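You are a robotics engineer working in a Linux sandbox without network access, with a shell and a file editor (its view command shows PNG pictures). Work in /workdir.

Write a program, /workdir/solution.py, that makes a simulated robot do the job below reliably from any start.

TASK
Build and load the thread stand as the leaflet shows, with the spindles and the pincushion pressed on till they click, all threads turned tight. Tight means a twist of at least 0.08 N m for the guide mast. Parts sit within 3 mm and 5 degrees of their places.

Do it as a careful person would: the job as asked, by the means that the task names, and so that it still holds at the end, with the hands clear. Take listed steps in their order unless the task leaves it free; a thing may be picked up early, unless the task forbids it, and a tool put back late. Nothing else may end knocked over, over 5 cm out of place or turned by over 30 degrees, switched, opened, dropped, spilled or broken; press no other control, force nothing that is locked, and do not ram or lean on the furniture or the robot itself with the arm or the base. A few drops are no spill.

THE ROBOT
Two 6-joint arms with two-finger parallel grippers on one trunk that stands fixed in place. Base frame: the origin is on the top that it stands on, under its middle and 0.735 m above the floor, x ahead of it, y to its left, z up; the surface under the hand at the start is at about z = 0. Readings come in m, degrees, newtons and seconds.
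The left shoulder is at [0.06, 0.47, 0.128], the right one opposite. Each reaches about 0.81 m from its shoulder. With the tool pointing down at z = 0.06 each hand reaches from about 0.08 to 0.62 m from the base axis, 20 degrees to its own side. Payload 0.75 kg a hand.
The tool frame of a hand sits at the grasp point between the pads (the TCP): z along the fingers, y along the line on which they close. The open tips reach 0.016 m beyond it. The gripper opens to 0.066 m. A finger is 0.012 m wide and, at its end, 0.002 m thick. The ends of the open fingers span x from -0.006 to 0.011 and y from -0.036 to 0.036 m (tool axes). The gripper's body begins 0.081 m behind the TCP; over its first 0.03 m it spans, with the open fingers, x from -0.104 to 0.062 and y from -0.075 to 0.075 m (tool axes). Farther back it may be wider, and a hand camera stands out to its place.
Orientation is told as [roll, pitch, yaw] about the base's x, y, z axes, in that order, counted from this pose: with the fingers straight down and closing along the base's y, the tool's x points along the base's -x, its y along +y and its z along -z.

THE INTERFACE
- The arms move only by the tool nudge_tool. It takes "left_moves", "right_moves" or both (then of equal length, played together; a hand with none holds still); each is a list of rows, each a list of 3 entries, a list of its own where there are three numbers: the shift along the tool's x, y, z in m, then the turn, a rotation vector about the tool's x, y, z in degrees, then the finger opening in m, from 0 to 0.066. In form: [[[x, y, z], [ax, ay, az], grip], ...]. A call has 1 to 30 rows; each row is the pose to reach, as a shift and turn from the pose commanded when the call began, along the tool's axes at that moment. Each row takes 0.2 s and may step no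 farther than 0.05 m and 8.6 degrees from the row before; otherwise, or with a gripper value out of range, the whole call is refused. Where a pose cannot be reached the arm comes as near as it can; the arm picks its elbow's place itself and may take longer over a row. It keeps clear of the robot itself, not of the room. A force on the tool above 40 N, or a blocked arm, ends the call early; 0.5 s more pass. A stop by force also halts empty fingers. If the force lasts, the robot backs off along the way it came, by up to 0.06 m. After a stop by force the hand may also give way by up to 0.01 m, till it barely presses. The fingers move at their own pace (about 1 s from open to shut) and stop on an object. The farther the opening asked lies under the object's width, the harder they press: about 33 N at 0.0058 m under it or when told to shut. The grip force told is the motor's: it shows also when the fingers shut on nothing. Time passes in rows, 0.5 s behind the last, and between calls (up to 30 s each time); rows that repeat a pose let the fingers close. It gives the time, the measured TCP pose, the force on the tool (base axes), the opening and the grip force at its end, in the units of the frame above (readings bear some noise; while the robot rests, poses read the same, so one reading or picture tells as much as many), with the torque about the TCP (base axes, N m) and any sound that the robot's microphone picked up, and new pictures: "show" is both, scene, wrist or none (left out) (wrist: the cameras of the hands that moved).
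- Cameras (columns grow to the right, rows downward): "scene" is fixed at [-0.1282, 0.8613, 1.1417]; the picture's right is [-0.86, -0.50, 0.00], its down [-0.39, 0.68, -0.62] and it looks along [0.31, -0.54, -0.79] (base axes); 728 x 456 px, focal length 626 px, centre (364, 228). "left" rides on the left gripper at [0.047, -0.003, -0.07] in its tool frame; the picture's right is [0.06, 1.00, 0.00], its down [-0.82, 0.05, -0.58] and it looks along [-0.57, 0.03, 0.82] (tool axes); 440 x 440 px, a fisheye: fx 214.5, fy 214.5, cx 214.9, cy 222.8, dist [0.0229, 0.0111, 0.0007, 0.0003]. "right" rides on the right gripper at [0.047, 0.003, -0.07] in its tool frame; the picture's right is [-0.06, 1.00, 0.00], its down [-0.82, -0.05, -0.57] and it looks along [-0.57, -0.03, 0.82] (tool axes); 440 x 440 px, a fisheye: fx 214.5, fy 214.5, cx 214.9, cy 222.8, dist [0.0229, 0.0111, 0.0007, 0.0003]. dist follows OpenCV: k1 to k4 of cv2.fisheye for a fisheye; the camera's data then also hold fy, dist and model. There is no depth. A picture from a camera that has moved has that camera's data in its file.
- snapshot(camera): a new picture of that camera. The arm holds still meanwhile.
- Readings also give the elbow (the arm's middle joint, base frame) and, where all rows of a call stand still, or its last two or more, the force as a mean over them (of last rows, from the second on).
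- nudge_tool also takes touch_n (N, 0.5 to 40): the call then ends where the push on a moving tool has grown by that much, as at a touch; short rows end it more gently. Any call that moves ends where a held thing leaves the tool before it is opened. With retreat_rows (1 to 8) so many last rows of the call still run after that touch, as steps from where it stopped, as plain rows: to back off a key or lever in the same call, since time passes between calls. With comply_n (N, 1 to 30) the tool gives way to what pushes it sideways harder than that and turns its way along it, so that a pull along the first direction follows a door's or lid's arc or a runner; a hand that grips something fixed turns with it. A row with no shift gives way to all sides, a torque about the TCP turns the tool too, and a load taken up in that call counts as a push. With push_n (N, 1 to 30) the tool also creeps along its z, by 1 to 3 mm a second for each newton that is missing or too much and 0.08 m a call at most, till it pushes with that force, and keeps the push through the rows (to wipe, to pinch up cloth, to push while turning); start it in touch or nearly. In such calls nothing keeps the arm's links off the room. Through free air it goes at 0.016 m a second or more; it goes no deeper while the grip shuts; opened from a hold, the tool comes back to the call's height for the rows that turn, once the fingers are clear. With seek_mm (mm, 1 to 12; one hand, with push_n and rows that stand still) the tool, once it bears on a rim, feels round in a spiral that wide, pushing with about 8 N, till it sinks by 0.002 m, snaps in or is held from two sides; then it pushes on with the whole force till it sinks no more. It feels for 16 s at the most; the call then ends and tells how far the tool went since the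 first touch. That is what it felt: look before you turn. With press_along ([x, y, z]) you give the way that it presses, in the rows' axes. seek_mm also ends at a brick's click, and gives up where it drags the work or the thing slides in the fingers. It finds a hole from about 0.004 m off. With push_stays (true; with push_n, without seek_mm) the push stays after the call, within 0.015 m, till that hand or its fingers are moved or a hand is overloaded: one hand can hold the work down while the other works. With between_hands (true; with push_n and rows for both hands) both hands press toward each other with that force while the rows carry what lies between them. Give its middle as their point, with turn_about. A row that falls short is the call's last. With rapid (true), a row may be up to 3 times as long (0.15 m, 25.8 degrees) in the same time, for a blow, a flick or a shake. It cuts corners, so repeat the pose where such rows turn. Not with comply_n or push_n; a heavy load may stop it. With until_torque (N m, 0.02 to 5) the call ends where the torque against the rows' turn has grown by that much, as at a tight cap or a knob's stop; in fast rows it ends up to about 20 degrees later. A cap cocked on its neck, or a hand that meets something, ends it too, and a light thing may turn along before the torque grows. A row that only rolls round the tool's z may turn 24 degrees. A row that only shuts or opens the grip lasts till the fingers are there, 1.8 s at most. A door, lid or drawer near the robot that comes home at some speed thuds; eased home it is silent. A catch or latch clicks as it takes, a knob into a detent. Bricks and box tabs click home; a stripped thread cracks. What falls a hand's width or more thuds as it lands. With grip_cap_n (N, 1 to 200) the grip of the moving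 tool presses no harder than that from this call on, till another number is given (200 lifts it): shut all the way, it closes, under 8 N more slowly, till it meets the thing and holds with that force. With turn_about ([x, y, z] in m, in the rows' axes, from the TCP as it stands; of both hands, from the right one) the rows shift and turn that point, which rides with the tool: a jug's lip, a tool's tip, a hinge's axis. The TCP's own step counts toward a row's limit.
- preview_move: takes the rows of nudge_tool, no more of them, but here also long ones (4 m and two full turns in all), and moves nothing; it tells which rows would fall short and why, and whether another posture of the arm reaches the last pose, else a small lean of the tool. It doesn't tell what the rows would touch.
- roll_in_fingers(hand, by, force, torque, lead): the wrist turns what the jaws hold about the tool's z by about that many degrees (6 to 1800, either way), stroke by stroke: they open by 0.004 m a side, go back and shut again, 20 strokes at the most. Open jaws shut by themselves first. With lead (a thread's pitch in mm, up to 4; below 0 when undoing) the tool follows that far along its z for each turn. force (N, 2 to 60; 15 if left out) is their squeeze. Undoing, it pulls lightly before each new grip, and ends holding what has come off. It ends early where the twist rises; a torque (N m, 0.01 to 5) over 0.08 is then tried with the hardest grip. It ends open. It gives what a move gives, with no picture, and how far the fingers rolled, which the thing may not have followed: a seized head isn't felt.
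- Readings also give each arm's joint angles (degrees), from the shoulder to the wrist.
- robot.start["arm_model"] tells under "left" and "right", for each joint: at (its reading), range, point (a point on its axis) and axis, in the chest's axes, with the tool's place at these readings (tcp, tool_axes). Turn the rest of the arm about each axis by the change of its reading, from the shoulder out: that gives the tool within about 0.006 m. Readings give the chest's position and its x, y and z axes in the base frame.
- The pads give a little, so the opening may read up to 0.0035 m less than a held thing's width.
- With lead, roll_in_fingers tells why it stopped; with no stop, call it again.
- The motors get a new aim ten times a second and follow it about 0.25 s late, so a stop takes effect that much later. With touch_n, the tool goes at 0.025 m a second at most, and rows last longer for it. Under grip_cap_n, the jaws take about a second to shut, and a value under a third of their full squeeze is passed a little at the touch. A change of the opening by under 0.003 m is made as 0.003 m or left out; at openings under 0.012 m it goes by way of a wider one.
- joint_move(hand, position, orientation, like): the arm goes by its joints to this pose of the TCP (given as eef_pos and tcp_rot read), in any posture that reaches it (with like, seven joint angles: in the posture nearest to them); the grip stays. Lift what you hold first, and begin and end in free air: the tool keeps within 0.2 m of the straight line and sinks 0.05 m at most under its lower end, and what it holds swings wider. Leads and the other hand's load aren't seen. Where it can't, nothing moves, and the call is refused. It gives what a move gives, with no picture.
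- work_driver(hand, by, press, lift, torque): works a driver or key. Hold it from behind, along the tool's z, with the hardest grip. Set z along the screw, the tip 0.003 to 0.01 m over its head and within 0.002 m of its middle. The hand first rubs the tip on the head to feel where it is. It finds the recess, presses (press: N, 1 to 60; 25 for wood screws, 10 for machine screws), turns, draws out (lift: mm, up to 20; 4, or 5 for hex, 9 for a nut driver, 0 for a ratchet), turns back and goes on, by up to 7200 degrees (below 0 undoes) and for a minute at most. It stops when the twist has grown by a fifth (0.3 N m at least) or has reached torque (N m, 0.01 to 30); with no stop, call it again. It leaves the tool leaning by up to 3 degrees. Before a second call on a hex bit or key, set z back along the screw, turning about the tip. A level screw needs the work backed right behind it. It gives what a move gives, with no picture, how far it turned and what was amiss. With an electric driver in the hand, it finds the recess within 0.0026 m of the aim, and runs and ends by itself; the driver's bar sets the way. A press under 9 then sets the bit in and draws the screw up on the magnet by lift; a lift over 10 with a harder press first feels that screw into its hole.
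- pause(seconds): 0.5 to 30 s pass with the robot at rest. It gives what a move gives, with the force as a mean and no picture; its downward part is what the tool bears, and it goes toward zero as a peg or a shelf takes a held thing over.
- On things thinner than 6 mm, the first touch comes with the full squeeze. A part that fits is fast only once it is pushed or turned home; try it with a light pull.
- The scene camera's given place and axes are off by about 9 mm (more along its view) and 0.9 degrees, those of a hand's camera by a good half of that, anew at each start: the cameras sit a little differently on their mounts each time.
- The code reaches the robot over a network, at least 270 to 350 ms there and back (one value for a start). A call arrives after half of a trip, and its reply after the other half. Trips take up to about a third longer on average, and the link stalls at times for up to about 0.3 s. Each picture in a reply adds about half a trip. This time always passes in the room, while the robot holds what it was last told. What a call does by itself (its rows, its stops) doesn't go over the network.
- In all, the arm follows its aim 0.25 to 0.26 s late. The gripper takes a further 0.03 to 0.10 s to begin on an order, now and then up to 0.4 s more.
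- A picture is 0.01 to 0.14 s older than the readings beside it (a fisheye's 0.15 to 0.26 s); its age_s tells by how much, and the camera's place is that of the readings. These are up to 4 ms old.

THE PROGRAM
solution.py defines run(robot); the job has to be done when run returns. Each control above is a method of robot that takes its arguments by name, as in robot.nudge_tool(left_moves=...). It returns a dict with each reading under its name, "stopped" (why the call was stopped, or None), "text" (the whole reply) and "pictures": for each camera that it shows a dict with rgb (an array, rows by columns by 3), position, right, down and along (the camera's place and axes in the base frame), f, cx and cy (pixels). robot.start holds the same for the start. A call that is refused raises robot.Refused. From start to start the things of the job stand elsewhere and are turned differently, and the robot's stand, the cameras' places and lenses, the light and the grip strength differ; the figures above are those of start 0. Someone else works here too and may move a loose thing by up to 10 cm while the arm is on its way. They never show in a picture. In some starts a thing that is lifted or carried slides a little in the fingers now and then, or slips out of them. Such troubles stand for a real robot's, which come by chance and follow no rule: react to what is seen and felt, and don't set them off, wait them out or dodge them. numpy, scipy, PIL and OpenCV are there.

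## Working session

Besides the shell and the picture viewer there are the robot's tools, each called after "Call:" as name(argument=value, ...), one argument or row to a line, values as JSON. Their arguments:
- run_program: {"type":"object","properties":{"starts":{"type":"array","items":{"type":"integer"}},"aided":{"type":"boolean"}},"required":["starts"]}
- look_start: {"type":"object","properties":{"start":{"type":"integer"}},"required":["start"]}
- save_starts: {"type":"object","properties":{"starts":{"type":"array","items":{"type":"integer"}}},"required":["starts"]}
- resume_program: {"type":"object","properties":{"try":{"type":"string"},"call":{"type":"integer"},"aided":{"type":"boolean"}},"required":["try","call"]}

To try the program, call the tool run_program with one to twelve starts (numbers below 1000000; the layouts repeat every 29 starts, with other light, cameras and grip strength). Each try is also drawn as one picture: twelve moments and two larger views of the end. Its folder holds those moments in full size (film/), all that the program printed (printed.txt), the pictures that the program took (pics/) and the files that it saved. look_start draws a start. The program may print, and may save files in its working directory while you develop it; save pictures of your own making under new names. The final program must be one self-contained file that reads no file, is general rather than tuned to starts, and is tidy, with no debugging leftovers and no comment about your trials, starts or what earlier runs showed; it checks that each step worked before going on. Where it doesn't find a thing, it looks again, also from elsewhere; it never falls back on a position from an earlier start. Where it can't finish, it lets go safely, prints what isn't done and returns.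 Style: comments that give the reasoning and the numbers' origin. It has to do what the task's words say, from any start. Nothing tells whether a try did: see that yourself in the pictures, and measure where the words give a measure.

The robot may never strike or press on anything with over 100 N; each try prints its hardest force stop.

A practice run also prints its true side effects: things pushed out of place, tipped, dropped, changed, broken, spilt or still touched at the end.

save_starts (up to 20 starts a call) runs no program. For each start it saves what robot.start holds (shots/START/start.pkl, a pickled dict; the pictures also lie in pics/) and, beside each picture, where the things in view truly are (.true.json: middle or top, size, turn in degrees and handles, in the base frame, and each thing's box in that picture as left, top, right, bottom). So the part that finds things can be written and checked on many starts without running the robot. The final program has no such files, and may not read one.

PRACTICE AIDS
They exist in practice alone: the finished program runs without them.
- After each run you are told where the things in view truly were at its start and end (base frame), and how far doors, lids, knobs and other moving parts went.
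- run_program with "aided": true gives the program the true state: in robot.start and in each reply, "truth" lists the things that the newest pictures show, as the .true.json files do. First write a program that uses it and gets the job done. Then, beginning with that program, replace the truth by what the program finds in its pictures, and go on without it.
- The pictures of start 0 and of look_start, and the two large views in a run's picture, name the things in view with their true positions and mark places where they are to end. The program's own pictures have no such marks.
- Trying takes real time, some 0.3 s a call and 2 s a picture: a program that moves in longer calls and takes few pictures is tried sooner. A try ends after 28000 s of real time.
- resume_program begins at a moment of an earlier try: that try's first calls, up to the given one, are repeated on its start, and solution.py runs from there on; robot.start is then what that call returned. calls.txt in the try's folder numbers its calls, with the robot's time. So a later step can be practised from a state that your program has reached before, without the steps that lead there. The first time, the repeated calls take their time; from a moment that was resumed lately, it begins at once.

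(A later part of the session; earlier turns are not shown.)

```bash
cd /workdir && cat src/p6_finding.py && cat dev.py && cat t88.py t85.py
```

```text
# ----------------------------------------------------------------------------
# Finding things. Where the pictures, laid out on a level plane, agree on a
# part's colour, its outline is tried in each way in which it can lie.
# ----------------------------------------------------------------------------
CELL = 0.0025
TABLE = np.stack(np.meshgrid(np.arange(0.05, 0.8, CELL), np.arange(-0.6, 0.65, CELL), indexing="ij"), -1)


def from_above(views, height, feature):
    """The mean of feature(view), a picture, over the views, as laid out on a level plane.
    A view counts the more, the nearer it is. Gives also the sum of the weights."""
    points = np.dstack([TABLE, np.full(TABLE.shape[:2], height)])
    total, weights = 0, 1e-3
    for view in views:
        pixels = view.pixels(points).astype(np.float32)
        weight = view.shows(pixels) * (0.3 / np.linalg.norm(points - view.camera[:3, 3], axis=-1)) ** 2
        total = total + weight * cv2.remap(np.float32(feature(view)), pixels, None, cv2.INTER_LINEAR)
        weights = weights + weight
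    return total / weights, weights


def best_rectangle(image, half, rim, yaws):
    """x, y and yaw of the rectangle in which the image stands out most from a rim round it."""
    size = int((norm(half) + 2 * rim) / CELL)
    grid = CELL * np.mgrid[-size:size + 1, -size:size + 1].transpose(1, 2, 0)
    found = []
    for yaw in yaws:
        beyond = (abs(grid @ about_z(yaw)[:2, :2]) - half).max(-1)
        inner, outer = (-rim < beyond) & (beyond < 0), (0 < beyond) & (beyond < rim)
        score = cv2.filter2D(image, -1, inner / inner.sum() - outer / outer.sum(),
                             borderType=cv2.BORDER_REPLICATE)
        found.append((score.max(), *TABLE.reshape(-1, 2)[score.argmax()], yaw))
    return np.array(max(found)[1:])


def logarithm(view):
    return np.log(cv2.GaussianBlur(np.float32(view.rgb), (0, 0), 0.7) + 6)


def darkness(view):
    level = logarithm(view).mean(2)
    return np.clip(np.percentile(level[view.free > 0], 90) - level, 0, 0.6)


def plate_tint(view):
    tint = logarithm(view) @ [-1, 0.5, 0.5]
    return np.clip(tint - np.median(tint[view.free > 0]), -0.05, 0.25)


def likeness(rgb, colour):
    """From 0 to 1 for each white-balanced pixel: how much it is of this colour."""
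    red, green, blue = np.moveaxis(rgb, -1, 0)
    tone = (red - green + 1j * (blue - (red + green) / 2)) / ((red + green + blue) / 3 + 8) / colour.tone
    return np.clip(abs(tone) / 0.3 - 1, 0, 1) * np.exp(-0.5 * (np.angle(tone) / colour.spread) ** 2)


def spots(view, size, operation):
    """How much darker (black hat) or brighter (top hat) than round about the things are that
    are narrower than size px in every direction; edges and stripes don't count."""
    level, line = logarithm(view).min(2), np.eye(size, dtype=np.uint8)
    lines = np.ones((1, size), np.uint8), np.ones((size, 1), np.uint8), line, line[::-1].copy()
    return np.min([cv2.morphologyEx(level, operation, line) for line in lines], 0)


def evidence(kind, view):
    if kind.colours:
        rgb = cv2.GaussianBlur(np.float32(view.rgb / view.white), (0, 0), 0.8)
        return np.max([likeness(rgb, colour) for colour in kind.colours], 0)
    # A white holder is bright on the mat; on the white table, only its dark bore gives it away.
    amid_white = cv2.erode(darkness(view), np.ones((13, 13))) < 0.3
    bore = cv2.dilate(spots(view, 13, cv2.MORPH_BLACKHAT) * amid_white, np.ones((5, 5)))
    return 3 * (np.clip(bore - 0.1, 0, 0.3) + np.clip(spots(view, 35, cv2.MORPH_TOPHAT) - 0.3, 0, 0.1))


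def masked(view, things):
    """A copy of the view without what these things cover."""
    view = copy.copy(view)
    view.free = view.free.copy()
    for thing in things:
        view.cover(thing.points)
    return view


def views_of(point, views, things, count=4):
    """The nearest views that show a point, without what stands before it."""
    found = []
    for view in sorted(views, key=lambda view: norm(view.camera[:3, 3] - point)):
        eye = view.camera[:3, 3]
        if len(found) < count and view.shows(view.pixels(point)):
            ray = np.linspace(point, eye, 40)[1:]
            found.append(masked(view, [thing for thing in things if thing.kind not in (PLATE, EASEL)
                                       and 0 < thing.distance(ray).argmin() and thing.distance(ray).min() < 0.15]))
    return found


def colour_match(kind, views, where):
    """How well the side of a part that faces the cameras shows its colours, from 0 to 1.
    Of two colours, the second begins 10.5 mm above the foot, as on the pincushion."""
    matches = []
    for view in views:
        toward = unit(apply(inverse(where), view.camera[:3, 3]) - kind.middle)
        probes = kind.skin[:, None] + np.linspace(0.003, 2 * kind.radius, 8)[:, None] * toward
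        points = kind.skin[kind.distance(probes).min(1) > 0.001]
        pixels = view.pixels(apply(where, points - 0.15 * (points - kind.middle)))
        rgb = view.colours(pixels) / view.white
        matches.append(np.where(points[:, 2] < 0.0105, likeness(rgb, kind.colours[0]),
                                likeness(rgb, kind.colours[-1]))[view.shows(pixels)])
    return np.concatenate(matches).sum() / (sum(map(len, matches)) + 1)


def fit_pose(kind, views, where, shift, rise, tilt, spin=0.0):
    """The part's pose near a guess that is so uncertain, and its merit from 0 to 1: the
    share of its edges that is found, lessened if its colour is missing."""
    if not views:
        return where, 0.0
    spread, middle = np.r_[shift, shift, rise, tilt, tilt, spin], apply(where, kind.middle)
    cameras = [inverse(view.camera) for view in views]

    def part_at(z):
        step = spread * z[:6]
        return pose(middle + step[:3], where[:3, :3] @ turn(step[3:])) @ pose(-kind.middle)

    def place(z):
        # Each picture may be off by about a pixel against the others.
        part, slips = part_at(z), 0.2 * DEG * z[6:].reshape(-1, 2)
        return [pose(rotation=turn([*slip, 0])) @ camera @ part for slip, camera in zip(slips, cameras)]

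    fit = fit_outlines([(view, kind.outline) for view in views], place, 6 + 2 * len(views))
    # A few edge points, or a pose far from the guess, prove little.
    merit = fit.found.sum() / (fit.seen.sum() + 12) - 0.01 * max(0, fit.z[:6] @ fit.z[:6] - 8)
    if kind.colours:
        match = colour_match(kind, views, part_at(fit.z))
        if DEBUG: DEBUG(kind.name, 'tilt %.0f edges %.2f colour %.2f' % (angle_between(part_at(fit.z)[:3, 2], UP) / DEG, merit, match))
        merit *= min(1.0, 0.3 + 1.3 * match)  # bores, tubes and flanges take up a part of it
    return part_at(fit.z), merit


def plate_place(views):
    """x, y and yaw of the plate, from its tint; the wooden peg tells its ends apart."""
    x, y, yaw = best_rectangle(from_above(views, MAT_TOP + PLATE_TOP, plate_tint)[0],
                               PLATE_HALF, 0.02, DEG * np.arange(0, 180, 4))
    warmth = from_above(views, MAT_TOP + PLATE_TOP + 0.005, lambda view: evidence(CUSHION, view))[0]
    pegs = [apply(flat_pose(x, y, yaw + half_turn), PEG)[:2] for half_turn in (0, np.pi)]
    yaw += np.pi * np.argmax([warmth[np.linalg.norm(TABLE - peg, axis=-1) < 0.016].max(initial=0) for peg in pegs])
    return x, y, wrap(yaw)


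def easel_pose(views, mat):
    """The easel stands 0.03 m behind the mat and leans back by 30 degrees. The dark panel
    of its leaflet lies 0.05 m up the slope and 0.1 m to the right of the middle."""
    slope = mat @ pose((0, MAT_HALF[1] + 0.029, -MAT_TOP), turn(-30 * DEG * EX))
    along = np.arange(-0.15, 0.35, 0.004)
    points = apply(slope, np.stack(np.broadcast_arrays(along[:, None], 0, np.linspace(0.03, 0.07, 5)), -1))
    total, count = 0, 0.3
    for view in views:
        pixels = view.pixels(points).astype(np.float32)
        total = total + view.shows(pixels) * cv2.remap(darkness(view), pixels, None, cv2.INTER_LINEAR)
        count = count + view.shows(pixels)
    panel = along[gaussian_filter1d((total / count).mean(1), 10).argmax()]
    return slope @ pose((panel - 0.1, 0, 0))


SURE = 0.45  # a merit that wrong places stay well under
DEBUG = None


class Scene:
    """What is known to be on the table, apart from what the hands hold."""

    def __init__(self, calibration):
        self.calibration = calibration
        self.plate = Thing(PLATE, None)
        self.retries = 0  # how often the step at hand has failed
        self.things = [Thing(POST, np.eye(4))] + [Thing(FOOT, pose(shoulder * [1, 1, 0])) for shoulder in SHOULDER.values()]

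    @property
    def mat(self):
        return self.calibration.frame("mat")

    def all(self, kind):
        return [thing for thing in self.things if thing.kind is kind]

    def loose(self, kind):
        return [thing for thing in self.all(kind) if thing.carrier is not self.plate]

    def without(self, *left_out):
        return [thing for thing in self.things if thing not in left_out]

    def forget(self, thing):
        self.things = [other for other in self.things if thing not in (other, other.carrier)]

    def update(self):
        """Move the plate to where the filter has it, and all things along with their carriers."""
        self.plate.pose = self.calibration.frame("plate")
        for thing in self.things:
            if thing.carrier is not None:
                thing.pose = thing.carrier.pose @ thing.seat

    def ground(self, points):
        """The height of the mat, or of the bare table, under points."""
        return MAT_TOP * (abs(apply(inverse(self.mat), points)[..., :2]) < MAT_HALF).all(-1)

    def on_table(self, points):
        """How far points are from the table's nearest edge."""
        return (TABLE_HALF - abs(apply(inverse(self.mat), points)[..., :2])).min(-1)

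    def off_walls(self, points):
        """How far points are from the walls, which stand along the table's right and far edges."""
        return (TABLE_HALF - apply(inverse(self.mat), points)[..., :2]).min(-1)

    def levels(self, kind):
        """What a part can lie on: each a frame in its top face and its half sizes."""
        blocks = [(thing.pose, thing.kind.solids[0].half) for thing in self.all(PLATE) + self.all(RACK) if kind is not RACK]
        return [(self.mat, MAT_HALF)] + [(shifted(where, 2 * half[2] * UP), half[:2]) for where, half in blocks]

    def rested(self, kind, xy, rotation):
        """The pose of a part so turned, with its middle over xy, let down till it touches."""
        where = pose((*xy, 0), rotation) @ pose(-kind.middle)
        points = apply(where, kind.points)
        floor = np.max([top[2, 3] * (abs(apply(inverse(top), points)[:, :2]) < half).all(1)
                        for top, half in self.levels(kind)], 0)
        return shifted(where, (floor - points[:, 2]).max() * UP)

    def lying(self, kind, xy, yaw=0.0):
        """The ways in which a part can lie at a place, the likeliest first: each a pose, how
        uncertain its tilt is, and a handicap for the freedom that this gives the fit."""
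        flat = self.rested(kind, xy, about_z(yaw))
        yield flat, 0.5 * DEG, 0.0
        for (top, half), axis in itertools.product(self.levels(kind), (0, 1)):
            local = apply(inverse(top) @ flat, kind.points)
            sign = np.sign(local[:, axis].mean())
            beyond = sign * local[:, axis] - half[axis]
            if beyond.min() < 0.005 and beyond.mean() > -0.006 and abs(local[:, 1 - axis]).min() < half[1 - axis]:
                # With its middle past an edge, it tips over that edge till its far side lands.
                for reach in beyond.max() + np.array([-0.003, 0.003]):
                    slope = np.arcsin(min(0.7, MAT_TOP / max(reach, MM)))
                    tipped = turn(slope * sign * np.cross(UP, top[:3, axis])) @ about_z(yaw)
                    yield self.rested(kind, xy, tipped), 0.2 * slope + DEG, 0.03
        for tilt in kind.rests:
            for heading in np.arange(0, 2 * np.pi, np.pi / 6) if tilt < 3 else [0]:
                yield self.rested(kind, xy, about_z(heading) @ about_y(tilt)), (9 if tilt < 3 else 2) * DEG, 0.06

    def identify(self, kind, views, xy, shift, yaw=0.0, last=None):
        """The best of the ways in which a part can lie near xy, or lay when last seen: (merit, pose)."""
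        best, spin = (-1.0, None), 0 if kind.round else 2 * DEG
        guesses = list(self.lying(kind, xy, yaw))
        if last is not None and angle_between(last[:3, 2], UP) > 2 * DEG:
            guesses.insert(0, (self.rested(kind, xy, last[:3, :3]), 2 * DEG, 0.01))
        for guess, tilt, handicap in guesses:
            if best[0] < 0.85 - 2 * handicap:
                where, merit = fit_pose(kind, views, guess, shift, 0.0007 + 0.02 * tilt, tilt, spin)
                if not handicap:  # it stands flat, which tells its height and tilt better than a picture
                    where = self.rested(kind, apply(where, kind.middle)[:2], about_z(yaw_of(where)))
                best = max(best, (merit - handicap, where), key=lambda entry: entry[0])
        return best

    def find(self, kind, views, count=1):
        """The best few places, as (merit, pose), for parts of a kind that are not known yet."""
        height = 0.034 if kind is HOLDER else MAT_TOP + kind.middle[2]
        known = [thing for thing in self.things if thing.kind not in (PLATE, POST, FOOT)]
        votes, weights = from_above([masked(view, known) for view in views], height,
                                    lambda view: evidence(kind, view))
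        votes *= weights / (weights + 0.3)
        if not kind.round:
            *xy, yaw = best_rectangle(votes, kind.solids[0].half[:2], 0.02, DEG * np.arange(0, 180, 3))
            return [self.identify(kind, views_of(np.r_[xy, height], views, known), xy, 0.005, yaw)]
        inner, outer = (cv2.GaussianBlur(votes, (0, 0), part * kind.radius / CELL) for part in (0.28, 1.0))
        points = np.dstack([TABLE, np.full(votes.shape, 0.04)])
        votes = (inner - outer) * (self.on_table(points) > 0.025)
        for thing in self.things:
            votes[thing.distance(points) < 0.2 * kind.radius] = 0
        found = []
        while len(found) < count + 3 and sum(merit > SURE for merit, _ in found) < count and votes.max() > 0.1:
            xy = TABLE.reshape(-1, 2)[votes.argmax()]
            merit, where = self.identify(kind, views_of(np.r_[xy, height], views, known, 3), xy, 0.3 * kind.radius)
            if DEBUG: DEBUG('==', kind.name, xy / MM, votes.max(), merit)
            votes[np.linalg.norm(TABLE - xy, axis=-1) < 1.7 * kind.radius] = 0
            if all(norm(apply(where, kind.middle) - apply(other, kind.middle)) > 0.02 for _, other in found):
                found.append((merit, where))
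        return sorted(found, key=lambda entry: -entry[0])[:count]
"""development helpers: load the parts, draw fits"""
import glob,sys,pickle,time,os
os.environ['OMP_NUM_THREADS']='1'; os.environ['OPENBLAS_NUM_THREADS']='1'
for _f in sorted(glob.glob(os.environ.get('SRC','/workdir/src')+'/p*.py')): exec(compile(open(_f).read(),_f,'exec'),globals())
np.set_printoptions(precision=2,suppress=True,linewidth=200)
def overlay(view,items,k=2,crop=None,mask=False,gamma=.75):
    """items: (pose in world, outline)"""
    im=cv2.resize(view.rgb,None,fx=k,fy=k,interpolation=cv2.INTER_CUBIC); im=np.uint8(255*(im/255)**gamma)
    if mask: m=cv2.resize(view.free,None,fx=k,fy=k,interpolation=cv2.INTER_NEAREST)==0; im[m,2]=np.minimum(im[m,2],215)+40
    for M,outline in items:
        C=inverse(view.camera)@M; E=outline(inverse(C)[:3,3]); uv=view.project(apply(C,E[:,:3])); ok=view.shows(uv)
        if not ok.any(): continue
        st,_=edge_profiles(view,C,outline,2); d,h=nearest_edges(st,2)
        for q,g in zip(uv[ok],(h>EDGE_FLOOR)&(abs(d)<1)):
            cv2.circle(im,tuple(np.int32((q+.5)*k*16-8)),14,(0,255,0) if g else (255,0,0),-1,cv2.LINE_AA,4)
    if crop is not None: x,y,w=[int(c*k) for c in crop]; im=cv2.getRectSubPix(im,(2*w,2*w),(x,y))
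    return im
def sheet(ims,cols,out='/workdir/v/m.png'):
    h=max(i.shape[0] for i in ims); w=max(i.shape[1] for i in ims)
    ims=[cv2.copyMakeBorder(np.ascontiguousarray(i),0,h-i.shape[0],0,w-i.shape[1],0) for i in ims]
    while len(ims)%cols: ims.append(np.zeros_like(ims[0]))
    cv2.imwrite(out,np.vstack([np.hstack(ims[i:i+cols]) for i in range(0,len(ims),cols)])[:,:,::-1])

# ---------------- harness
import copy,json
class Spy:
    """wraps the robot: counts and logs calls (without pixels), keeps the truth"""
    def __init__(s,robot,n=0,verbose=True):
        s.r=robot; s.start=robot.start; s.n=n; s.Refused=robot.Refused; s.truth={}; s.verbose=verbose
        s.f=open('log.pkl','wb'); s.t=open('trace.txt','w'); s.rec('start',{},robot.start)
    def rec(s,name,k,r):
        q=dict(r); q.pop('arm_model',None)
        q['pictures']={c:dict(p,rgb=cv2.imencode('.png',p['rgb'])[1]) for c,p in (r.get('pictures') or {}).items()}
        pickle.dump((s.n,name,k,q),s.f); s.f.flush()
        txt=' '.join(l for l in r.get('text','').split('\n') if not l.startswith(('left_','right_','chest','t:','left joints allow','right joints allow','stops so far','hardest press')))
        kk={a:(len(b) if a.endswith('moves') else b) for a,b in k.items()}
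        h='left' if 'left_moves' in k or k.get('hand')=='left' else 'right'
        rd='' if 't' not in r else 't%.1f %s %s F%s T%s w%.1f f%.0f'%(r['t'],np.array(r[h+'_eef_pos'])*1e3,r[h+'_tcp_rot'],r[h+'_ft_force'],r[h+'_wrist_torque'],r[h+'_width']*1e3,r[h+'_finger_force'])
        print(s.n,name,kk,rd,'STOP:'+r['stopped'] if r.get('stopped') else '',txt if name!='snapshot' else '',file=s.t,flush=True)
    def note(s,*a): print('  #',*a,file=s.t,flush=True)
    def __getattr__(s,name):
        f=getattr(s.r,name)
        def g(**k):
            r=f(**k); s.n+=1; s.rec(name,k,r); return r
        return g
def read_log(folder):
    f=open(folder+'/log.pkl','rb'); L=[]
    while True:
        try: n,name,k,r=pickle.load(f)
        except EOFError: return L
        for p in r['pictures'].values(): p['rgb']=cv2.imdecode(p['rgb'],1)
        L.append((n,name,k,r))
def save(rig,name,**extra):
    r=rig.robot; rig.robot=None; rep=rig.reply; rig.reply={k:v for k,v in rep.items() if k not in('pictures','arm_model')}
    pickle.dump((r.n,rig,extra),open(f'cp_{name}.pkl','wb')); rig.robot=r; rig.reply=rep; r.note('checkpoint',name,r.n)
def load(robot,path):
    n,rig,extra=pickle.load(open('/workdir/runs/'+path,'rb')); rig.robot=Spy(robot,n); rig.reply.update(robot.start); return rig,extra
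def start_no(): return int(os.getcwd().split('start')[-1])
def truth0(s):
    allt={}
    for c in ['scene','left','right']:
        for t in json.load(open(f'/workdir/shots/{s%29}/pics/000_{c}.true.json'))['things']: allt[(t['name'],tuple(t['centre']))]=t
    return [t for k,t in sorted(allt.items())]
def side_view(v,origin,xdir,ydir,xr,yr,k=6,grid=10,gamma=.7):
    """rectify onto a plane: ranges in mm, k px/mm, y up"""
    xs=np.arange(xr[0],xr[1],1/k); ys=np.arange(yr[1],yr[0],-1/k); X,Y=np.meshgrid(xs,ys)
    uv=v.pixels(np.array(origin)+MM*(X[...,None]*np.array(xdir)+Y[...,None]*np.array(ydir))).astype(np.float32)
    im=cv2.remap(v.rgb,uv[...,0],uv[...,1],cv2.INTER_CUBIC); im=np.uint8(255*(im/255)**gamma); o=im.copy()
    for x in range(int(np.ceil(xr[0]/grid))*grid,xr[1],grid): c=int((x-xr[0])*k); cv2.line(o,(c,0),(c,9999),(0,255,255),1); cv2.putText(im,str(x),(c+2,12),0,.35,(255,255,0))
    for y in range(int(np.ceil(yr[0]/grid))*grid,yr[1],grid): c=int((yr[1]-y)*k); cv2.line(o,(0,c),(9999,c),(0,255,255),1); cv2.putText(im,str(y),(0,c-2),0,.35,(255,255,0))
    return cv2.addWeighted(im,.8,o,.2,0)
def survey_log(s,run='020'):
    L=read_log(f'/workdir/runs/{run}_start{s}'); cal=Calibration(L[0][3]); V=[]; rep=dict(L[0][3])
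    for n,name,k,r in L[1:]:
        rep.update(r)
        if name=='snapshot' and k['camera']!='scene': h=k['camera']; v=View(h,r['pictures'][h],rep[h+'_width'],cal.mount[h]); cal.locate(v); V.append(v)
    return cal,V
SURVEYS=(0,1,2,6,7,11,13,16,22,24,26,28)

# ---------------- running the job in practice
import traceback
def hook(spy):
    def debug(*a):
        if a[0] in('step','trouble'):
            save(a[1],f'{a[0]}{a[2]}_{spy.n}')
        elif a[0]=='picture':
            _,view,M,kind=a; im=overlay(view,[(M,kind.outline)],k=2)
            cv2.imwrite(f'ov_{spy.n:04d}_{kind.name.replace(" ","_")}.jpg',im[:,:,::-1])
        elif a[0]=='learn': spy.note(*a)
        elif a[0]=='note': spy.note(*a[1:])
    return debug
def main(robot,resume=None,until=None):
    global DEBUG
    t0=time.process_time()
    if resume:
        b,extra=load(robot,resume)
    else: b=Builder(Spy(robot))
    DEBUG=hook(b.robot)
    try:
        if not resume:
            b.search(b.survey()); save(b,f'found_{b.robot.n}')
        if until: del STEPS[until:]; CLICKING[:]=[n for n in CLICKING if n<until] or [0]
        b.build(); print('DONE')
    except Trouble as t: print('GAVE UP',t)
    except Exception: print(traceback.format_exc()[-900:])
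    if not until: b.clear_hands()
    print('calls',b.robot.n,'cpu %.0f'%(time.process_time()-t0),'t',b.reply['t'])
import copyreg
def kind_by_name(n): return next(k for k in [*PARTS,PLATE,EASEL,POST,HAND,FOOT] if k.name==n)
copyreg.pickle(Kind,lambda k:(kind_by_name,(k.name,)))
class End(Exception): pass
class Replay:
    """gives the recorded replies of a try, whatever is asked"""
    Refused=End
    def __init__(s,folder,n=0,stop=10**9,quiet=True):
        s.L=read_log('/workdir/runs/'+folder); s.start=s.L[0][3]; s.L=[e for e in s.L[1:] if e[0]>n]; s.n=n; s.stop=stop; s.quiet=quiet
    def note(s,*a):
        if not s.quiet: print('  #',*a)
    def __getattr__(s,name):
        def g(**k):
            if not s.L or s.n>=s.stop: raise End()
            s.n,nm,kk,r=s.L.pop(0); assert nm==name,(s.n,nm,name); return r
        return g
def views_from(b,folder,calls):
    """views of recorded snapshots, located with b's calibration"""
    rep={}; V=[]
    for n,name,k,r in read_log('/workdir/runs/'+folder):
        rep.update(r)
        if name=='snapshot' and n in calls:
            h=k['camera']; v=View(h,r['pictures'][h],rep[h+'_width'],b.calibration.mount[h]); v.white=b.white[h]; b.calibration.locate(v); v.n=n; V.append(v)
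    return V
def cp(path):
    return pickle.load(open(glob.glob('/workdir/runs/'+path)[-1],'rb'))[1]
def recs(kind=None,ctx=None,runs=None):
    """recorded looks (t74): dicts with run,n,ctx,kind,view,pose(world)"""
    out=[]
    for f in sorted(glob.glob('/workdir/v/rec_*.pkl')):
        run=f.split('rec_')[1][:-4]
        if runs and not any(run.endswith(r) for r in runs): continue
        last=None
        for e in pickle.load(open(f,'rb')):
            if e[0]=='pick': last=e[1]
            if e[0] in('pick','peck','down') or kind and kind not in e[2] or ctx and e[0] not in ctx: continue
            if e[0]=='track': o=dict(in_hand=e[3],doubt=e[4],view=e[5],camera=e[6],bumped=e[7],pose=e[5].tool@e[3],pick=last)
            elif len(e)<7: continue
            else: o=dict(pose=e[3],view=e[4],plate=e[5],mat=e[6])
            o.update(run=run,n=e[1],ctx=e[0],kind=kind_by_name(e[2])); v=o['view']; v.rgb=cv2.imdecode(v.rgb,1); v.free=cv2.imdecode(v.free,0); out.append(o)
    return out
def zoom(o,M=None,outline=None,k=5,w=45,text=''):
    M=o['pose'] if M is None else M; v=o['view']; c=v.pixels(apply(M,o['kind'].middle))
    im=overlay(v,[(M,outline)] if outline else [],k=k,crop=(*c,w)); im=np.ascontiguousarray(im)
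    cv2.putText(im,'%s:%d %s'%(o['run'][-1],o['n'],text),(3,16),0,.55,(255,255,0),2); return im
_logs={}
def snaps(run):
    """call number -> (hand, picture with png, width)"""
    if run not in _logs:
        f=open(f'/workdir/runs/{run}/log.pkl','rb'); D={}; rep={}
        while True:
            try: n,name,k,r=pickle.load(f)
            except EOFError: break
            rep.update(r)
            if name=='snapshot' and k['camera']!='scene': D[n]=(k['camera'],r['pictures'][k['camera']],rep[k['camera']+'_width'])
        _logs.clear(); _logs[run]=D
    return _logs[run]
class State:
    """a dumped moment (t84): .b acts as a Builder without a robot, .view is the look"""
    def __init__(s,run,e):
        s.what,s.n,s.words,s.ctx=e[:4]; s.run=run; d=pickle.loads(e[4]); b=s.b=Builder.__new__(Builder)
        b.calibration,b.scene,b.white,b.done,b.mounted=d['cal'],d['scene'],d['white'],d['done'],d['mounted']; b.note=lambda *a:None
        b.arms={h:type('A',(),dict(hand=h,load=l,jitter=j,width=w,tool=t))() for h,(l,j,w,t) in d['arms'].items()}
        if s.what=='look': s.arm=b.arms[s.words]; s.view=s.view_of(s.n)
        else: s.arm=next((a for a in b.arms.values() if a.load),None)
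    def view_of(s,n):
        h,p,w=snaps(s.run)[n]; v=View(h,dict(p,rgb=cv2.imdecode(p['rgb'],1)),w,s.b.calibration.mount[h]); v.white=s.b.white[h]; s.b.calibration.locate(v); v.n=n; return v
def dumps(run): return pickle.load(open(f'/workdir/v/st_{run}.pkl','rb'))
def states(run,a=0,b=10**9,what=('look',)): return (State(run,e) for e in dumps(run) if a<=e[1]<=b and e[0] in what)
def state_at(run,n,what='look'): return next(states(run,n,n,(what,)))
"""t88.py RUN a b: rerun the filter with the present code over dumped looks; offsets at the pecks by the new estimate"""
from dev import *
import dev
run=sys.argv[1]; a,z=int(sys.argv[2]),int(sys.argv[3]); cal=None; last=None; line=[]
dev.DEBUG=lambda *x: line.append('N%s'%x[2].round(1)) if x[:2]==('note','nudged') else None
for e in dumps(run):
    if not a<=e[1]<=z or e[0] not in('look','peck','pick'): continue
    s=State(run,e); b=s.b; old=b.calibration; var=np.diag(old.covariance)[37:]
    if cal is None: cal=copy.deepcopy(old); last=var
    if e[0]=='look':
        if (var>last*1.3).any(): cal.covariance[37:,37:]+=np.diag(np.maximum(var-last,0))
        last=var; b.calibration=cal; b.scene.calibration=cal; b.scene.update(); v=s.view; b.learn(v)
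        if 'sight_plate' in s.ctx and v.faces_plate and not v.shows_plate:
            cal.doubt('plate',.008,.05); line.append('?%d'%s.n if b.learn(v) else 'LOST%d'%s.n)
    elif e[0]=='pick': print(' '.join(line)); line=['%d %s %s:'%(e[1],*e[2][:2])]
    elif 'v' in globals():
        arm=s.arm; j=old.joints(arm.hand,arm.tool@inverse(arm.jitter)); foot=(cal.tool(arm.hand,j)@v.jitter@arm.load.in_hand)[:3,3]
        p=apply(inverse(cal.frame('plate')),foot); st=min((t for t in STEPS if t.kind.name==arm.load.kind.name),key=lambda t:norm((t.place-p)[:2])); sunk=float(e[2][3].split()[1])
        line.append('(%.1f,%.1f)%s'%(*((p-st.place)[:2]/MM),'OK' if sunk>st.dip/MM else '%.0f'%((st.place[2]+st.entry-p[2])/MM)))
print(' '.join(line)); print('plate',cal.state[37:]*[1e3,1e3,57.3],'old',old.state[37:]*[1e3,1e3,57.3])
"""t85.py cols k w run:calls : plate (with pins) over the look, after learning; crop round the load's foot"""
from dev import *
PIN=Round([(2.5,0),(2.5,15),(1.5,16)],ANY_SHADE,spacing=2)
def pins(eye): return np.vstack([plate_outline(eye)]+[PIN.outline(eye-p)+np.r_[p,np.zeros(10)] for p in PINS])
ims=[]; c,k,w=int(sys.argv[1]),float(sys.argv[2]),int(sys.argv[3])
for a in sys.argv[4:]:
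    run,ns=a.split(':')
    for n in ns.split(','):
        s=state_at(run,int(n)); b=s.b; v=s.view; b.learn(v)
        v=masked(v,b.loads()+[t for t in b.scene.things if t.kind not in(PLATE,POST,FOOT)])
        im=np.ascontiguousarray(overlay(v,[(b.scene.plate.pose,pins),(b.scene.mat,mat_outline)],k=int(k),crop=(215,180,w) if w<200 else None,gamma=.55))
        cv2.putText(im,run.split('start')[1]+':'+n,(5,20),0,.6,(255,255,0),2); ims.append(im)
sheet(ims,c)
```

```bash
cd /workdir && cat pk.py && python3 pk.py 031_start11 | cut -c1-700 | head -40; echo; python3 pk.py 031_start16 | cut -c1-700 | head -40
```

```text
"""pk.py RUN [a b]: compact story of a try"""
import sys,re
import numpy as np
run=sys.argv[1]; a,b=(map(int,sys.argv[2:4]) if len(sys.argv)>3 else (0,10**6)); n=0; out=[]
def nums(s): return [float(x) for x in re.findall(r'-?\d+\.?\d*',s)]
for l in open(f'/workdir/runs/{run}/trace.txt'):
    if l[0].isdigit():
        n=int(l.split()[0])
        if a<=n<=b:
            m=re.search('heard: (.*)',l)
            if m: out.append('<%s@%d>'%(m[1].strip()[:30],n))
            if 'STOP' in l and 'as much as was asked' not in l and 'torque asked' not in l: out.append('STOP@%d(%s)'%(n,l.split('STOP:')[1][:70]))
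        continue
    if not a<=n<=b: continue
    w=l[4:].split(); k=w[0] if w else ''
    if k=='peck':
        out.append('%.0f'%nums(l.split('sunk')[1])[0])
    elif k=='pick': out.append('| %d %s'%(n,''.join(x[:3].capitalize() for x in l[9:].split('[')[0].split()[:-1])+l[9:].split('[')[0].split()[-1][0].upper()+w[-1]))
    elif k=='TROUBLE': out.append('!!%d %s'%(n,' '.join(w[1:])))
    elif k=='press': out.append('P%s'%w[1])
    elif k=='down': out.append('d%.0f'%nums(l)[2])
    elif k=='seated': out.append('seat%.1f/%s'%(np.linalg.norm(nums(l)[:3]),w[-1][1:]))
    elif k=='top' and nums(l)[0]>1.5: out.append('top%.0f'%nums(l)[0])
    elif k=='aside': out.append('| aside')
    elif k=='slid': out.append('| %d slid %s'%(n,re.sub(r'\s+',' ',l[9:]).strip()))
    elif k=='twists': out.append('tw%s'%np.round(nums(l),2))
    elif k=='reach': out.append('reach%s'%re.sub(r'\s+',' ',l[l.index('['):]).strip())
    elif k=='in' and (max(map(abs,nums(l)[:6]))>2.5 or nums(l)[-1]<.5): out.append('IH%s'%re.sub(r'\s+',' ',l[l.index('['):]).strip())
print(' '.join(out))
| aside !!45 the guide bar is no longer where it was | aside | 63 ConHolL0 STOP@104(stopped in row 4 (left hand): the held thing left the tool; the comman) | 112 slid [335.67 150.34] -72.55001640859781 True | 148 slid [307.08 185.77] -71.14576935525008 True | 158 MasL0 IH[ -3.1 -0. 1.5 -0.3 -29.4 0.1] 0.24 0.36 IH[ -3.5 -0. 1.9 -0.3 -29.9 0.1] 0.18 0.50 IH[ 0. -0. -0.1 0. 0.2 -0. ] 0.41 0.41 IH[-3.3 -0.1 -2. 0.2 -0. 0. ] 0.30 0.34 IH[-0.1 -0.1 -0. 0. -0.1 -0. ] 0.33 0.33 IH[-0.2 -0.1 0.3 0.1 -0.1 0. ] 0.30 0.30 !!174 the mast can't be made out in the left hand IH[-0.2 -0.1 0.2 0.1 0.1 0. ] 0.33 0.33 IH[-0.2 -0.1 0.2 0.1 -0. 0. ] 0.34 0.34 IH[-0.1 -0. 0. 0. -0. -0. ] 0.31 0.31 !!181 the mast 

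| 70 slid [299.85 143.55] -29.684385113245572 True | 82 MasL0 5 d-4 STOP@127(stopped in row 7 (left hand): the torque grew by the amount asked; the) tw[0.2  0.12 0.14 0.22] | 149 MasL0 5 d-4 STOP@192(stopped in row 7 (left hand): the torque grew by the amount asked; the) tw[0.16 0.23 0.23 0.16] !!206 the pincushion lies otherwise than it seemed !!208 no hand can move the pincushion !!210 no hand can move the pincushion !!212 no hand can move the pincushion !!214 no hand can move the pincushion !!216 no hand can move the pincushion !!218 no hand can move the pincushion !!220 no hand can move the pincushion !!222 no hand can move the pincushion !!224 no hand can move the pincushion
```

```bash
cd /workdir && cat src/p7_planning.py
```

```text
# ----------------------------------------------------------------------------
# Planning: which poses suit an arm, and how far the hand keeps from things.
# ----------------------------------------------------------------------------
HAND_BODY = np.vstack([solid.points(0.018) for solid in HAND.solids[:-1]])
# A finger's cross-section at some z: x from and to, y (outward from the pad's face) from and to.
FINGER_SECTIONS = np.array([(-72, -20, 20, 5, 29), (-55, -27, 29, 5, 29), (-40, -22, 24, 4, 26), (16, -3, 9, 0, 2)])
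FINGER = MM * np.array([(x, y, z) for z in (16, 12, 7, 1, -6, -14, -23, -33, -44, -55, -68)
                        for section in [[np.interp(z, FINGER_SECTIONS[:, 0], c) for c in FINGER_SECTIONS.T[1:]]]
                        for x in np.linspace(*section[:2], 3 if z > 0 else 5) for y in section[2:]])
LOOSE_TOP = 0.095  # over the tallest loose part, a cone on the mat
NEAR = 0.04  # what is farther off than this is of no concern
Bulk = namedtuple("Bulk", "points margins")


def bulk(opening=None, load=None):
    """Points on the hand, with its fingers if an opening is given, and on what it holds.
    Their margins allow for the gaps between them and for the errors of calibration."""
    parts = [(HAND_BODY, np.full(len(HAND_BODY), 0.008))]
    if opening is not None:
        parts += [((FINGER + opening / 2 * EY) * [1, side, 1], 0.002 + 0.04 * (0.016 - FINGER[:, 2])) for side in (1, -1)]
    if load is not None:
        parts += [(apply(load.in_hand, load.kind.points), np.full(len(load.kind.points), 0.003))]
    return Bulk(*map(np.concatenate, zip(*parts)))


def placed(tools, body):
    """The points of a bulk at each of these tool poses."""
    tools = np.asarray(tools)
    return body.points @ tools[:, :3, :3].transpose(0, 2, 1) + tools[:, None, :3, 3]


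def lowest(tools, body):
    return placed(tools, body)[..., 2].min(1)


def clearance(scene, tools, body, things):
    """For each tool pose, how far the hand stays from the things and from the ground."""
    points = placed(tools, body)
    margins = np.broadcast_to(body.margins, points.shape[:2])
    # A fingertip may all but graze the ground or the plate, so a gap to them counts fourfold.
    level_margins = 2.2 * (margins - 0.002)
    gaps = np.minimum(4 * (points[..., 2] - scene.ground(points) - level_margins), NEAR)
    gaps = np.minimum(gaps, scene.off_walls(points) - margins)
    for thing in things:
        corners = thing.points
        low, high = corners.min(0) - NEAR, corners.max(0) + NEAR
        near = points[..., 2] < high[2]
        near[near] = ((points[near] > low) & (points[near] < high)).all(1)
        local = apply(inverse(thing.pose), points[near])
        for solid in thing.kind.solids if len(local) else ():
            distance = solid.distance(local)
            gap = 4 * (distance - level_margins[near]) if solid is PLATE.solids[0] else distance - margins[near]
            gaps[near] = np.minimum(gaps[near], gap)
    return gaps.min(1)


# From the shoulder to the wrist. The stretched arm has 0.606 m, but the nearer it comes to that,
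# the farther the play of its joints throws the tool.
FINE_SPAN, FULL_SPAN = 0.572, 0.59
# Farther back than this, the right upper arm meets the wall behind it.
SHOULDER_LIMIT = {"left": -35 * DEG, "right": -12 * DEG}


def strain(hand, tool, limit=FULL_SPAN):
    """How ill a pose suits the arm: 0 at best, about 1 near a limit, infinite beyond it."""
    span = norm(tool[:3, 3] - HAND_LENGTH * tool[:3, 2] - SHOULDER[hand])
    if span > limit:
        return np.inf
    _, shoulder, _, roll, pitch, spin = joints_for(hand, tool) / DEG
    # With the forearm rolled by 90 degrees, the last four joints can't move the tool along its axis.
    if shoulder * DEG < SHOULDER_LIMIT[hand] or not 22 < pitch < 119 or abs(spin) > 165 or abs(roll) > 68:
        return np.inf
    return ((max(0, span - 0.5) / 0.065) ** 2 + (max(0, 45 - pitch) / 25) ** 2 + (min(0, shoulder + 5) / 30) ** 2
            + 0.5 * (roll / 80) ** 2 + 0.3 * (spin / 165) ** 2)


def crowding(gap):
    """The cost of a clearance: 0 from 12 mm on, infinite under 0."""
    return np.where(gap < 0, np.inf, 2 * np.maximum(0, 1 - gap / 0.012) ** 2)


def holding(height, lean, pad=PAD):
    """The tool's pose in the frame of a part that it holds at this height and lean."""
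    return pose(height * UP, tool_axes(0, lean)) @ pose(-pad)


def best_station(scene, hand, tools, opening, rise, things, thing=None, limit=FULL_SPAN):
    """Of these tool poses, the one that the hand can best come down to from rise m above,
    as (cost, index). Only the hand's body has to keep off the thing that it is about."""
    costs = np.array([strain(hand, tool, limit) if tool[2, 2] < -0.45 else np.inf for tool in tools])
    for index in np.flatnonzero(np.isfinite(costs)):
        lean = angle_between(tools[index][:3, 2], -UP)
        costs[index] += 0.3 * strain(hand, shifted(tools[index], rise * UP)) + (lean / (50 * DEG)) ** 2
        if scene.retries > 1:  # each further try favours another side to come from
            costs[index] += 0.4 * (1 + np.cos(2 * yaw_of(tools[index]) + 2.4 * scene.retries))
    gaps = np.full(len(tools), NEAR)
    for height in np.linspace(0, rise, int(rise / 0.035) + 2):
        live = np.flatnonzero(np.isfinite(costs) & (gaps >= 0))
        if len(live):
            raised = pose(height * UP) @ np.asarray(tools)[live]
            gaps[live] = np.minimum(gaps[live], clearance(scene, raised, bulk(opening), things))
            if thing is not None and height == 0:
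                gaps[live] = np.minimum(gaps[live], clearance(scene, raised, bulk(), [thing]))
    costs += crowding(gaps)
    return costs.min(), int(costs.argmin())


def within_reach(hand, tool):
    """The pose, drawn toward the shoulder or pushed from it as far as the arm needs, or None."""
    outward = unit((tool[:3, 3] - SHOULDER[hand]) * [1, 1, 0])
    trials = (shifted(tool, shift * outward) for shift in sorted(np.linspace(-0.2, 0.2, 21), key=abs))
    return next((trial for trial in trials if strain(hand, trial) < np.inf), None)


def swing(hand, a, b, arch):
    """Rows from a to b along which every joint turns evenly, but for the forearm, which rises by arch on the way."""
    first, last = joints_for(hand, a), joints_for(hand, b)

    def poses(count):
        return [forward(hand, first + part * (last - first) - arch * np.sin(np.pi * part) * np.eye(6)[2])
                for part in np.linspace(0, 1, count)]

    rough = poses(9)
    twists = np.array([to_twist(inverse(p) @ q) for p, q in zip(rough, rough[1:])])
    count = 8 * max(np.linalg.norm(twists[:, :3], axis=1).max() / ROW_SHIFT,
                    np.linalg.norm(twists[:, 3:], axis=1).max() / ROW_TURN)
    return poses(int(count) + 2)[1:-1] + [b]


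def route(scene, arm, goal, things):
    """Rows to a pose in free air: up, across and down. They keep 0.03 m from all things where
    they can, as the arm cuts corners, and over the cones' height, as things may have been moved."""
    start, body = arm.tool, bulk(max(arm.grip, arm.width), arm.load)
    allowed = min(0.005, clearance(scene, [start, goal], body, things).min() - 0.002)

    def cost_of(path):
        gaps = clearance(scene, path, body, things)
        return 0.02 * len(path) + (np.maximum(0, 1 - gaps / 0.03) ** 2).sum() if gaps.min() >= allowed else np.inf

    def way_out(end, height, shifts):
        """The best straight way from an end of the route up to a height: (cost, its upper end)."""
        if end[2, 3] >= height and len(shifts) == 1:
            return 0.0, end
        tops = [within_reach(arm.hand, shifted(end, [*shift, max(0, height - end[2, 3])])) for shift in shifts]
        return min(((cost_of(between(end, top, 0.02)), top) for top in tops if top is not None),
                   key=lambda option: option[0], default=(np.inf, None))

    best = (np.inf, None)
    slanted = [0.08 * about_z(angle)[:2, 0] for angle in DEG * np.arange(0, 360, 45)]
    for shifts, arch in (([(0, 0)], 0), (slanted, 0), ([(0, 0)], 15 * DEG), ([(0, 0)], 30 * DEG)):
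        for height in np.arange(min(start[2, 3], goal[2, 3]), 0.42, 0.035) if best[0] > 5 else ():
            (rising, up), (sinking, over) = way_out(start, height, shifts), way_out(goal, height, shifts)
            if rising + sinking < best[0]:
                across = swing(arm.hand, up, over, arch)
                cost = rising + sinking + cost_of(across) + 0.3 * np.clip((LOOSE_TOP - lowest(across, body)) / 0.03, 0, 1).sum()
                if cost < best[0]:
                    best = cost, (between(start, up, 0.02, ROW_TURN) + [up] if up is not start else []) + across + (
                        [over] + between(over, goal, 0.015, ROW_TURN) if over is not goal else [])
    if best[1] is None:
        raise Trouble(f"the {arm.hand} hand has no free way")
    return best[1]


def viewpoint(scene, hand, point, earlier):
    """A pose from which the hand sees a point well and from elsewhere than the earlier views,
    as (cost, pose). It stays over the cones' height."""
    tools = [pose(point, tool_axes(yaw, lean)) @ pose((aside, 0, -distance))
             for yaw in DEG * np.arange(0, 360, 20) for lean in DEG * np.array([-40, -20, 0, 20])
             for distance in (0.14, 0.2) for aside in (0.0, 0.07)]
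    tools = [tool for tool in tools if strain(hand, tool) < np.inf]
    if not tools:
        return np.inf, None
    eyes = (tools @ scene.calibration.camera_in_tool(hand))[:, :3, 3]
    rays = np.linspace(point + 0.04 * unit(eyes - point), eyes, 30, axis=1)
    costs = (np.array([0.5 * strain(hand, tool) for tool in tools]) + 5 * np.linalg.norm(eyes - point, axis=1)
             + 3 * (1 - unit(eyes - point)[:, 2])
             + crowding(np.minimum(clearance(scene, tools, bulk(OPEN), scene.things) - 0.015,
                                   lowest(tools, bulk(OPEN)) - LOOSE_TOP)))
    for thing in scene.things:
        costs += thing.distance(rays).min(1) < 0.012
    for view in earlier:
        costs += 2 * np.maximum(0, 1 - np.linalg.norm(eyes - view.camera[:3, 3], axis=1) / 0.12)
    return costs.min(), tools[costs.argmin()]


def backdrops(scene, arm):
    """Poses, the best first, at which the camera sees the foot of what the hand holds against bare table."""
    foot, body = arm.load.in_hand[:3, 3], bulk(arm.width, arm.load)
    eye = scene.calibration.camera_in_tool(arm.hand)[:3, 3]
    spots = np.mgrid[0.1:0.72:0.04, -0.5:0.62:0.04, 0:1].reshape(3, -1).T
    bare = ((abs(apply(inverse(scene.mat), spots)[:, :2]) - MAT_HALF).max(1) > 0.025) & (scene.on_table(spots) > 0.05)
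    spots = spots[bare & (np.min([thing.distance(spots) for thing in scene.things], 0) > 0.03)]
    options = []
    for spot, yaw in itertools.product(spots, DEG * np.arange(-90, 91, 30)):
        rotation = about_z(yaw) @ arm.tool[:3, :3]
        ray = rotation @ (foot - eye)
        tool = pose(spot + ray * (LOOSE_TOP + 0.01) / min(ray[2], -0.01) - rotation @ foot, rotation)
        options.append((0.5 * strain(arm.hand, tool) + 5 * norm(tool[:3, 3] - arm.tool[:3, 3]) + 0.3 * abs(yaw), spot, tool))
    for cost, spot, tool in sorted(options, key=lambda option: option[0]):
        ray = np.linspace(spot, apply(tool, foot), 12)
        if (np.isfinite(cost) and min(thing.distance(ray).min() for thing in scene.things) > 0.02
                and clearance(scene, [tool], body, scene.things)[0] > 0.025):
            yield tool


def spun(kind, where):
    """The poses of a part that can't be told from this one."""
    return where @ np.array([pose(rotation=about_z(angle)) for angle in DEG * np.arange(0, 360, 10 if kind.round else 180)])


def turned_like(kind, where, hold, tool):
    """The tool's pose at this hold on a part, spun round it to be most like another pose."""
    rest = where[:3, :3].T @ tool[:3, :3] @ hold[:3, :3].T
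    angle = np.arctan2(rest[1, 0] - rest[0, 1], rest[0, 0] + rest[1, 1])
    return where @ pose(rotation=about_z(angle if kind.round else np.pi * round(angle / np.pi))) @ hold


PICK_GAP, RELEASE_GAP = 0.015, 0.009  # by how much the fingers open beyond a part's width
# where: the part's pose; rise: from how high it comes down; limit: of the arm's span there
Goal = namedtuple("Goal", "where rise limit")
Move = namedtuple("Move", "cost hand thing hold goal")
NO_MOVE = Move(np.inf, None, None, None, None)


def pick_rise(thing):
    return 0.053 if thing.kind is MAST else 0.075


def pick_opening(thing):
    across = thing.kind.width if thing.tilt < 50 * DEG else 2 * thing.kind.radius
    return min(OPEN, across + PICK_GAP)


def pick_station(scene, hand, thing, hold):
    tools = spun(thing.kind, thing.pose) @ hold
    cost, index = best_station(scene, hand, tools, pick_opening(thing), pick_rise(thing), scene.without(thing), thing)
    return cost, tools[index]


def place_station(scene, hand, thing, hold, goal):
    tools = spun(thing.kind, goal.where) @ hold
    cost, index = best_station(scene, hand, tools, thing.kind.width + RELEASE_GAP, goal.rise,
                               scene.without(thing), limit=goal.limit)
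    return cost, tools[index]


def holds_of(kind, leans):
    # A mast is screwed on by rolling the wrist, so it has to lie on the wrist's axis.
    return [(3.0 * (kind is MAST and lean != 0), holding(kind.grip, lean * DEG, PAD * [0, 1, 1] if kind is MAST else PAD))
            for lean in leans]


def best_move(scene, thing, goals, penalties=None):
    """The hand, the hold and the goal with which a part is best taken and put down."""
    picks, best = [], NO_MOVE
    leans = range(-50, 51, 10) if thing.tilt < 50 * DEG else range(-150, 151, 5)
    for hand, (cost, hold) in itertools.product(SIDE, holds_of(thing.kind, leans)):
        cost += pick_station(scene, hand, thing, hold)[0]
        picks += [(cost, hand, hold)] * bool(np.isfinite(cost))
    picks.sort(key=lambda pick: pick[0])
    for goal, penalty in zip(goals, penalties or [0] * len(goals)):
        for cost, hand, hold in picks:
            if cost + penalty < best.cost - 0.3:
                cost += penalty + place_station(scene, hand, thing, hold, goal)[0]
                best = Move(cost, hand, thing, hold, goal) if cost < best.cost else best
    return best


def discomfort(hand, xy):
    """0 in the ring round a shoulder in which its hand works best, 1 at 0.07 m outside of it."""
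    return (np.maximum(0, abs(np.linalg.norm(xy - SHOULDER[hand][:2], axis=-1) - 0.39) - 0.09) / 0.07) ** 2


def free_spots(scene, thing, tilt, hands, keep_out):
    """Level places with room round them that these hands reach, as goals and their penalties."""
    kind, others, found = thing.kind, scene.without(thing) + list(keep_out), []
    grid = np.mgrid[0.12:0.53:0.02, -0.44:0.58:0.02].reshape(2, -1).T
    grid = grid[sum(discomfort(hand, grid) for hand in hands) < 6]
    for yaw in DEG * np.arange(0, 360 if tilt else 1 if kind.round else 180, 30 if tilt else 15):
        rotation = about_z(yaw) @ about_y(tilt)
        outline = cv2.convexHull(np.float32((kind.points - kind.middle) @ rotation[:2].T))[:, 0]
        rim = np.vstack([np.linspace(a, b, int(norm(b - a) / 0.02) + 1, False) for a, b in zip(outline, np.roll(outline, 1, 0))])
        points = np.dstack([grid[:, None] + rim + 0.008 * unit(rim), np.full((len(grid), len(rim)), 0.016)])
        floor = scene.ground(points)
        room = np.min([other.distance(points).min(1) for other in others], 0)
        costs = (sum(discomfort(hand, grid) for hand in hands) + 3 * np.maximum(0, 1 - room / 0.055) ** 2
                 + 1.5 * np.linalg.norm(grid - thing.middle[:2], axis=1) + (floor[:, 0] == 0) * (2 if kind is HOLDER else 0.3))
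        usable = (np.ptp(floor, axis=1) == 0) & (room > 0.008) & (scene.on_table(points).min(1) > 0.06)
        found += [(costs[i], grid[i], rotation) for i in np.flatnonzero(usable)]
    chosen = []
    for cost, xy, rotation in sorted(found, key=lambda spot: spot[0]):
        if len(chosen) < 16 and all(norm(xy - other) > 0.03 or other_rotation is not rotation for _, other, other_rotation in chosen):
            chosen.append((cost, xy, rotation))
    return [Goal(scene.rested(kind, xy, rotation), 0.06, FULL_SPAN) for _, xy, rotation in chosen], [cost for cost, _, _ in chosen]


# ----------------------------------------------------------------------------
# Where the base should stand. A mast can be screwed on only with the hand straight
# down, and only the left hand reaches the rack, so both studs have to be near it.
# ----------------------------------------------------------------------------
MOUNTS = np.array([*STUDS, PEG, *HOLES, *PINS])
PLATE_RIM = Solid(PLATE_HALF / MM, 10, 10).points(0.02)
# What two hands can pinch to slide the base: a place on it, the pads' height and the width.
HANDLES = [(pin, 0.0105, 0.005) for pin in PINS[::2]] + [(stud, 0.0085, 0.006) for stud in STUDS] + [(PEG, 0.0085, 0.008)]
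Slide = namedtuple("Slide", "path grips blockers")


def awkwardness(scene, where):
    """Under 1 where the whole job can be done with the base at this pose."""
    reach = np.linalg.norm(apply(where, MOUNTS)[:, :2] - SHOULDER["left"][:2], axis=1)
    inset = (MAT_HALF - abs(apply(inverse(scene.mat) @ where, MOUNTS)[:, :2])).min()
    room = min(thing.distance(apply(where, PLATE_RIM)).min() for thing in scene.all(RACK) + scene.all(EASEL))
    return ((max(0, reach[:2].max() - 0.49) / 0.025) ** 2 + (max(0, reach.max() - 0.52) / 0.04) ** 2
            + (max(0, 0.29 - reach.min()) / 0.05) ** 2 + (max(0, 0.006 - inset) / 0.008) ** 2
            + (max(0, 0.05 - room) / 0.03) ** 2)


def plate_path(start, end, count):
    turned = wrap(yaw_of(end) - yaw_of(start))
    return [flat_pose(*(start[:2, 3] + part * (end[:2, 3] - start[:2, 3])), yaw_of(start) + part * turned, MAT_TOP)
            for part in np.linspace(0, 1, count)]


def in_the_way(scene, path):
    """The things that the base would touch along a path, or stand too near to at its end."""
    found, back = [], np.array([inverse(where) for where in path])
    for thing in scene.things:
        if thing.kind is not PLATE and thing.carrier is None and norm(thing.middle - path[0][:3, 3]) < 0.7:
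            points = thing.points
            points = points[points[:, 2] < 0.06][::2]
            local = np.einsum("pij,nj->pni", back[:, :2, :3], points) + back[:, None, :2, 3]
            gaps = np.linalg.norm(np.maximum(abs(local) - PLATE_HALF, 0), axis=-1).min(1)
            if gaps.min() < min(0.012, gaps[0] - 0.002) or gaps[-1] < 0.025:
                found.append(thing)
    return found


def best_slide(scene):
    """The slide that brings the base to a good place with the least turning and clearing."""
    start, options = scene.plate.pose, []
    for x, y, yaw in itertools.product(np.arange(0.24, 0.42, 0.012), np.arange(0.0, 0.32, 0.016), DEG * np.arange(0, 360, 15)):
        end, turned = flat_pose(x, y, yaw, MAT_TOP), abs(wrap(yaw - yaw_of(start)))
        if turned < 110 * DEG and np.linalg.norm(apply(end, STUDS)[:, :2] - SHOULDER["left"][:2], axis=1).max() < 0.56:
            options.append((4 * awkwardness(scene, end) + 1.5 * turned + 5 * norm(end[:3, 3] - start[:3, 3]), end))
    ranked = []
    for cost, end in sorted(options, key=lambda option: option[0])[:300]:
        path = plate_path(start, end, 7)
        blockers = in_the_way(scene, path)
        if not any(thing.kind in (RACK, EASEL, POST, FOOT) for thing in blockers):
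            ranked.append((cost + sum(1.0 if thing.kind.round else 1.5 for thing in blockers), path, blockers))
    best = (np.inf, None)
    for cost, path, blockers in sorted(ranked, key=lambda option: option[0])[:40]:
        if cost < best[0] - 1.5:
            effort, grips = best_grips(scene, path, scene.without(*blockers))
            best = (cost + effort, Slide(path, grips, blockers)) if cost + effort < best[0] else best
    if best[1] is None:
        raise Trouble("the base can't be slid to where the left hand reaches both studs")
    return best[1]


def best_grips(scene, path, things):
    """For each hand a handle's width and the tool's pose in the plate's frame, such that both
    can follow the path; with the cost of that."""
    taken = [thing.seat[:2, 3] for thing in things if thing.carrier is scene.plate]
    riding = [thing for thing in things if scene.plate in (thing, thing.carrier)]
    standing, choices = [thing for thing in things if thing not in riding], {}
    for hand in SIDE:
        choices[hand] = []
        for place, height, width in HANDLES:
            if all(norm(place[:2] - xy) > 0.01 for xy in taken):
                holds = [pose(place, about_z(spin)) @ holding(height, lean) for spin in DEG * np.arange(0, 360, 30)
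                         for lean in DEG * np.array([-15, 0, 15, 30])]
                costs = np.array([max(strain(hand, where @ hold) for where in path[::3]) + 1 + hold[2, 2] for hold in holds])
                for index in np.argsort(costs)[:6]:
                    if np.isfinite(costs[index]):
                        tools, body = [where @ holds[index] for where in path], bulk(width + PICK_GAP)
                        gap = min(clearance(scene, tools, body, standing).min(), 0.006 + clearance(scene, tools[:1], body, riding)[0])
                        hover = max(strain(hand, shifted(tool, 0.06 * UP)) for tool in tools[::6])
                        choices[hand].append((costs[index] + crowding(gap) + 0.2 * hover, width, holds[index]))
    best = (np.inf, None)
    for left, right in itertools.product(choices["left"], choices["right"]):
        if left[0] + right[0] < best[0] and hands_apart([where @ left[2] for where in path[::3]], [where @ right[2] for where in path[::3]]):
            best = left[0] + right[0], {"left": left[1:], "right": right[1:]}
    return best


def hands_apart(lefts, rights):
    """The robot stops its hands about 0.15 m apart, and the arms must not cross."""
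    for left, right in zip(lefts, rights):
        wrists = apply(left, -HAND_LENGTH * UP) - apply(right, -HAND_LENGTH * UP)
        if (norm(left[:3, 3] - right[:3, 3]) < 0.165 or norm(wrists) < 0.21 or wrists[1] < 0.08
                or Thing(HAND, right).distance(apply(left, HAND_BODY)).min() < 0.045):
            return False
    return True
```

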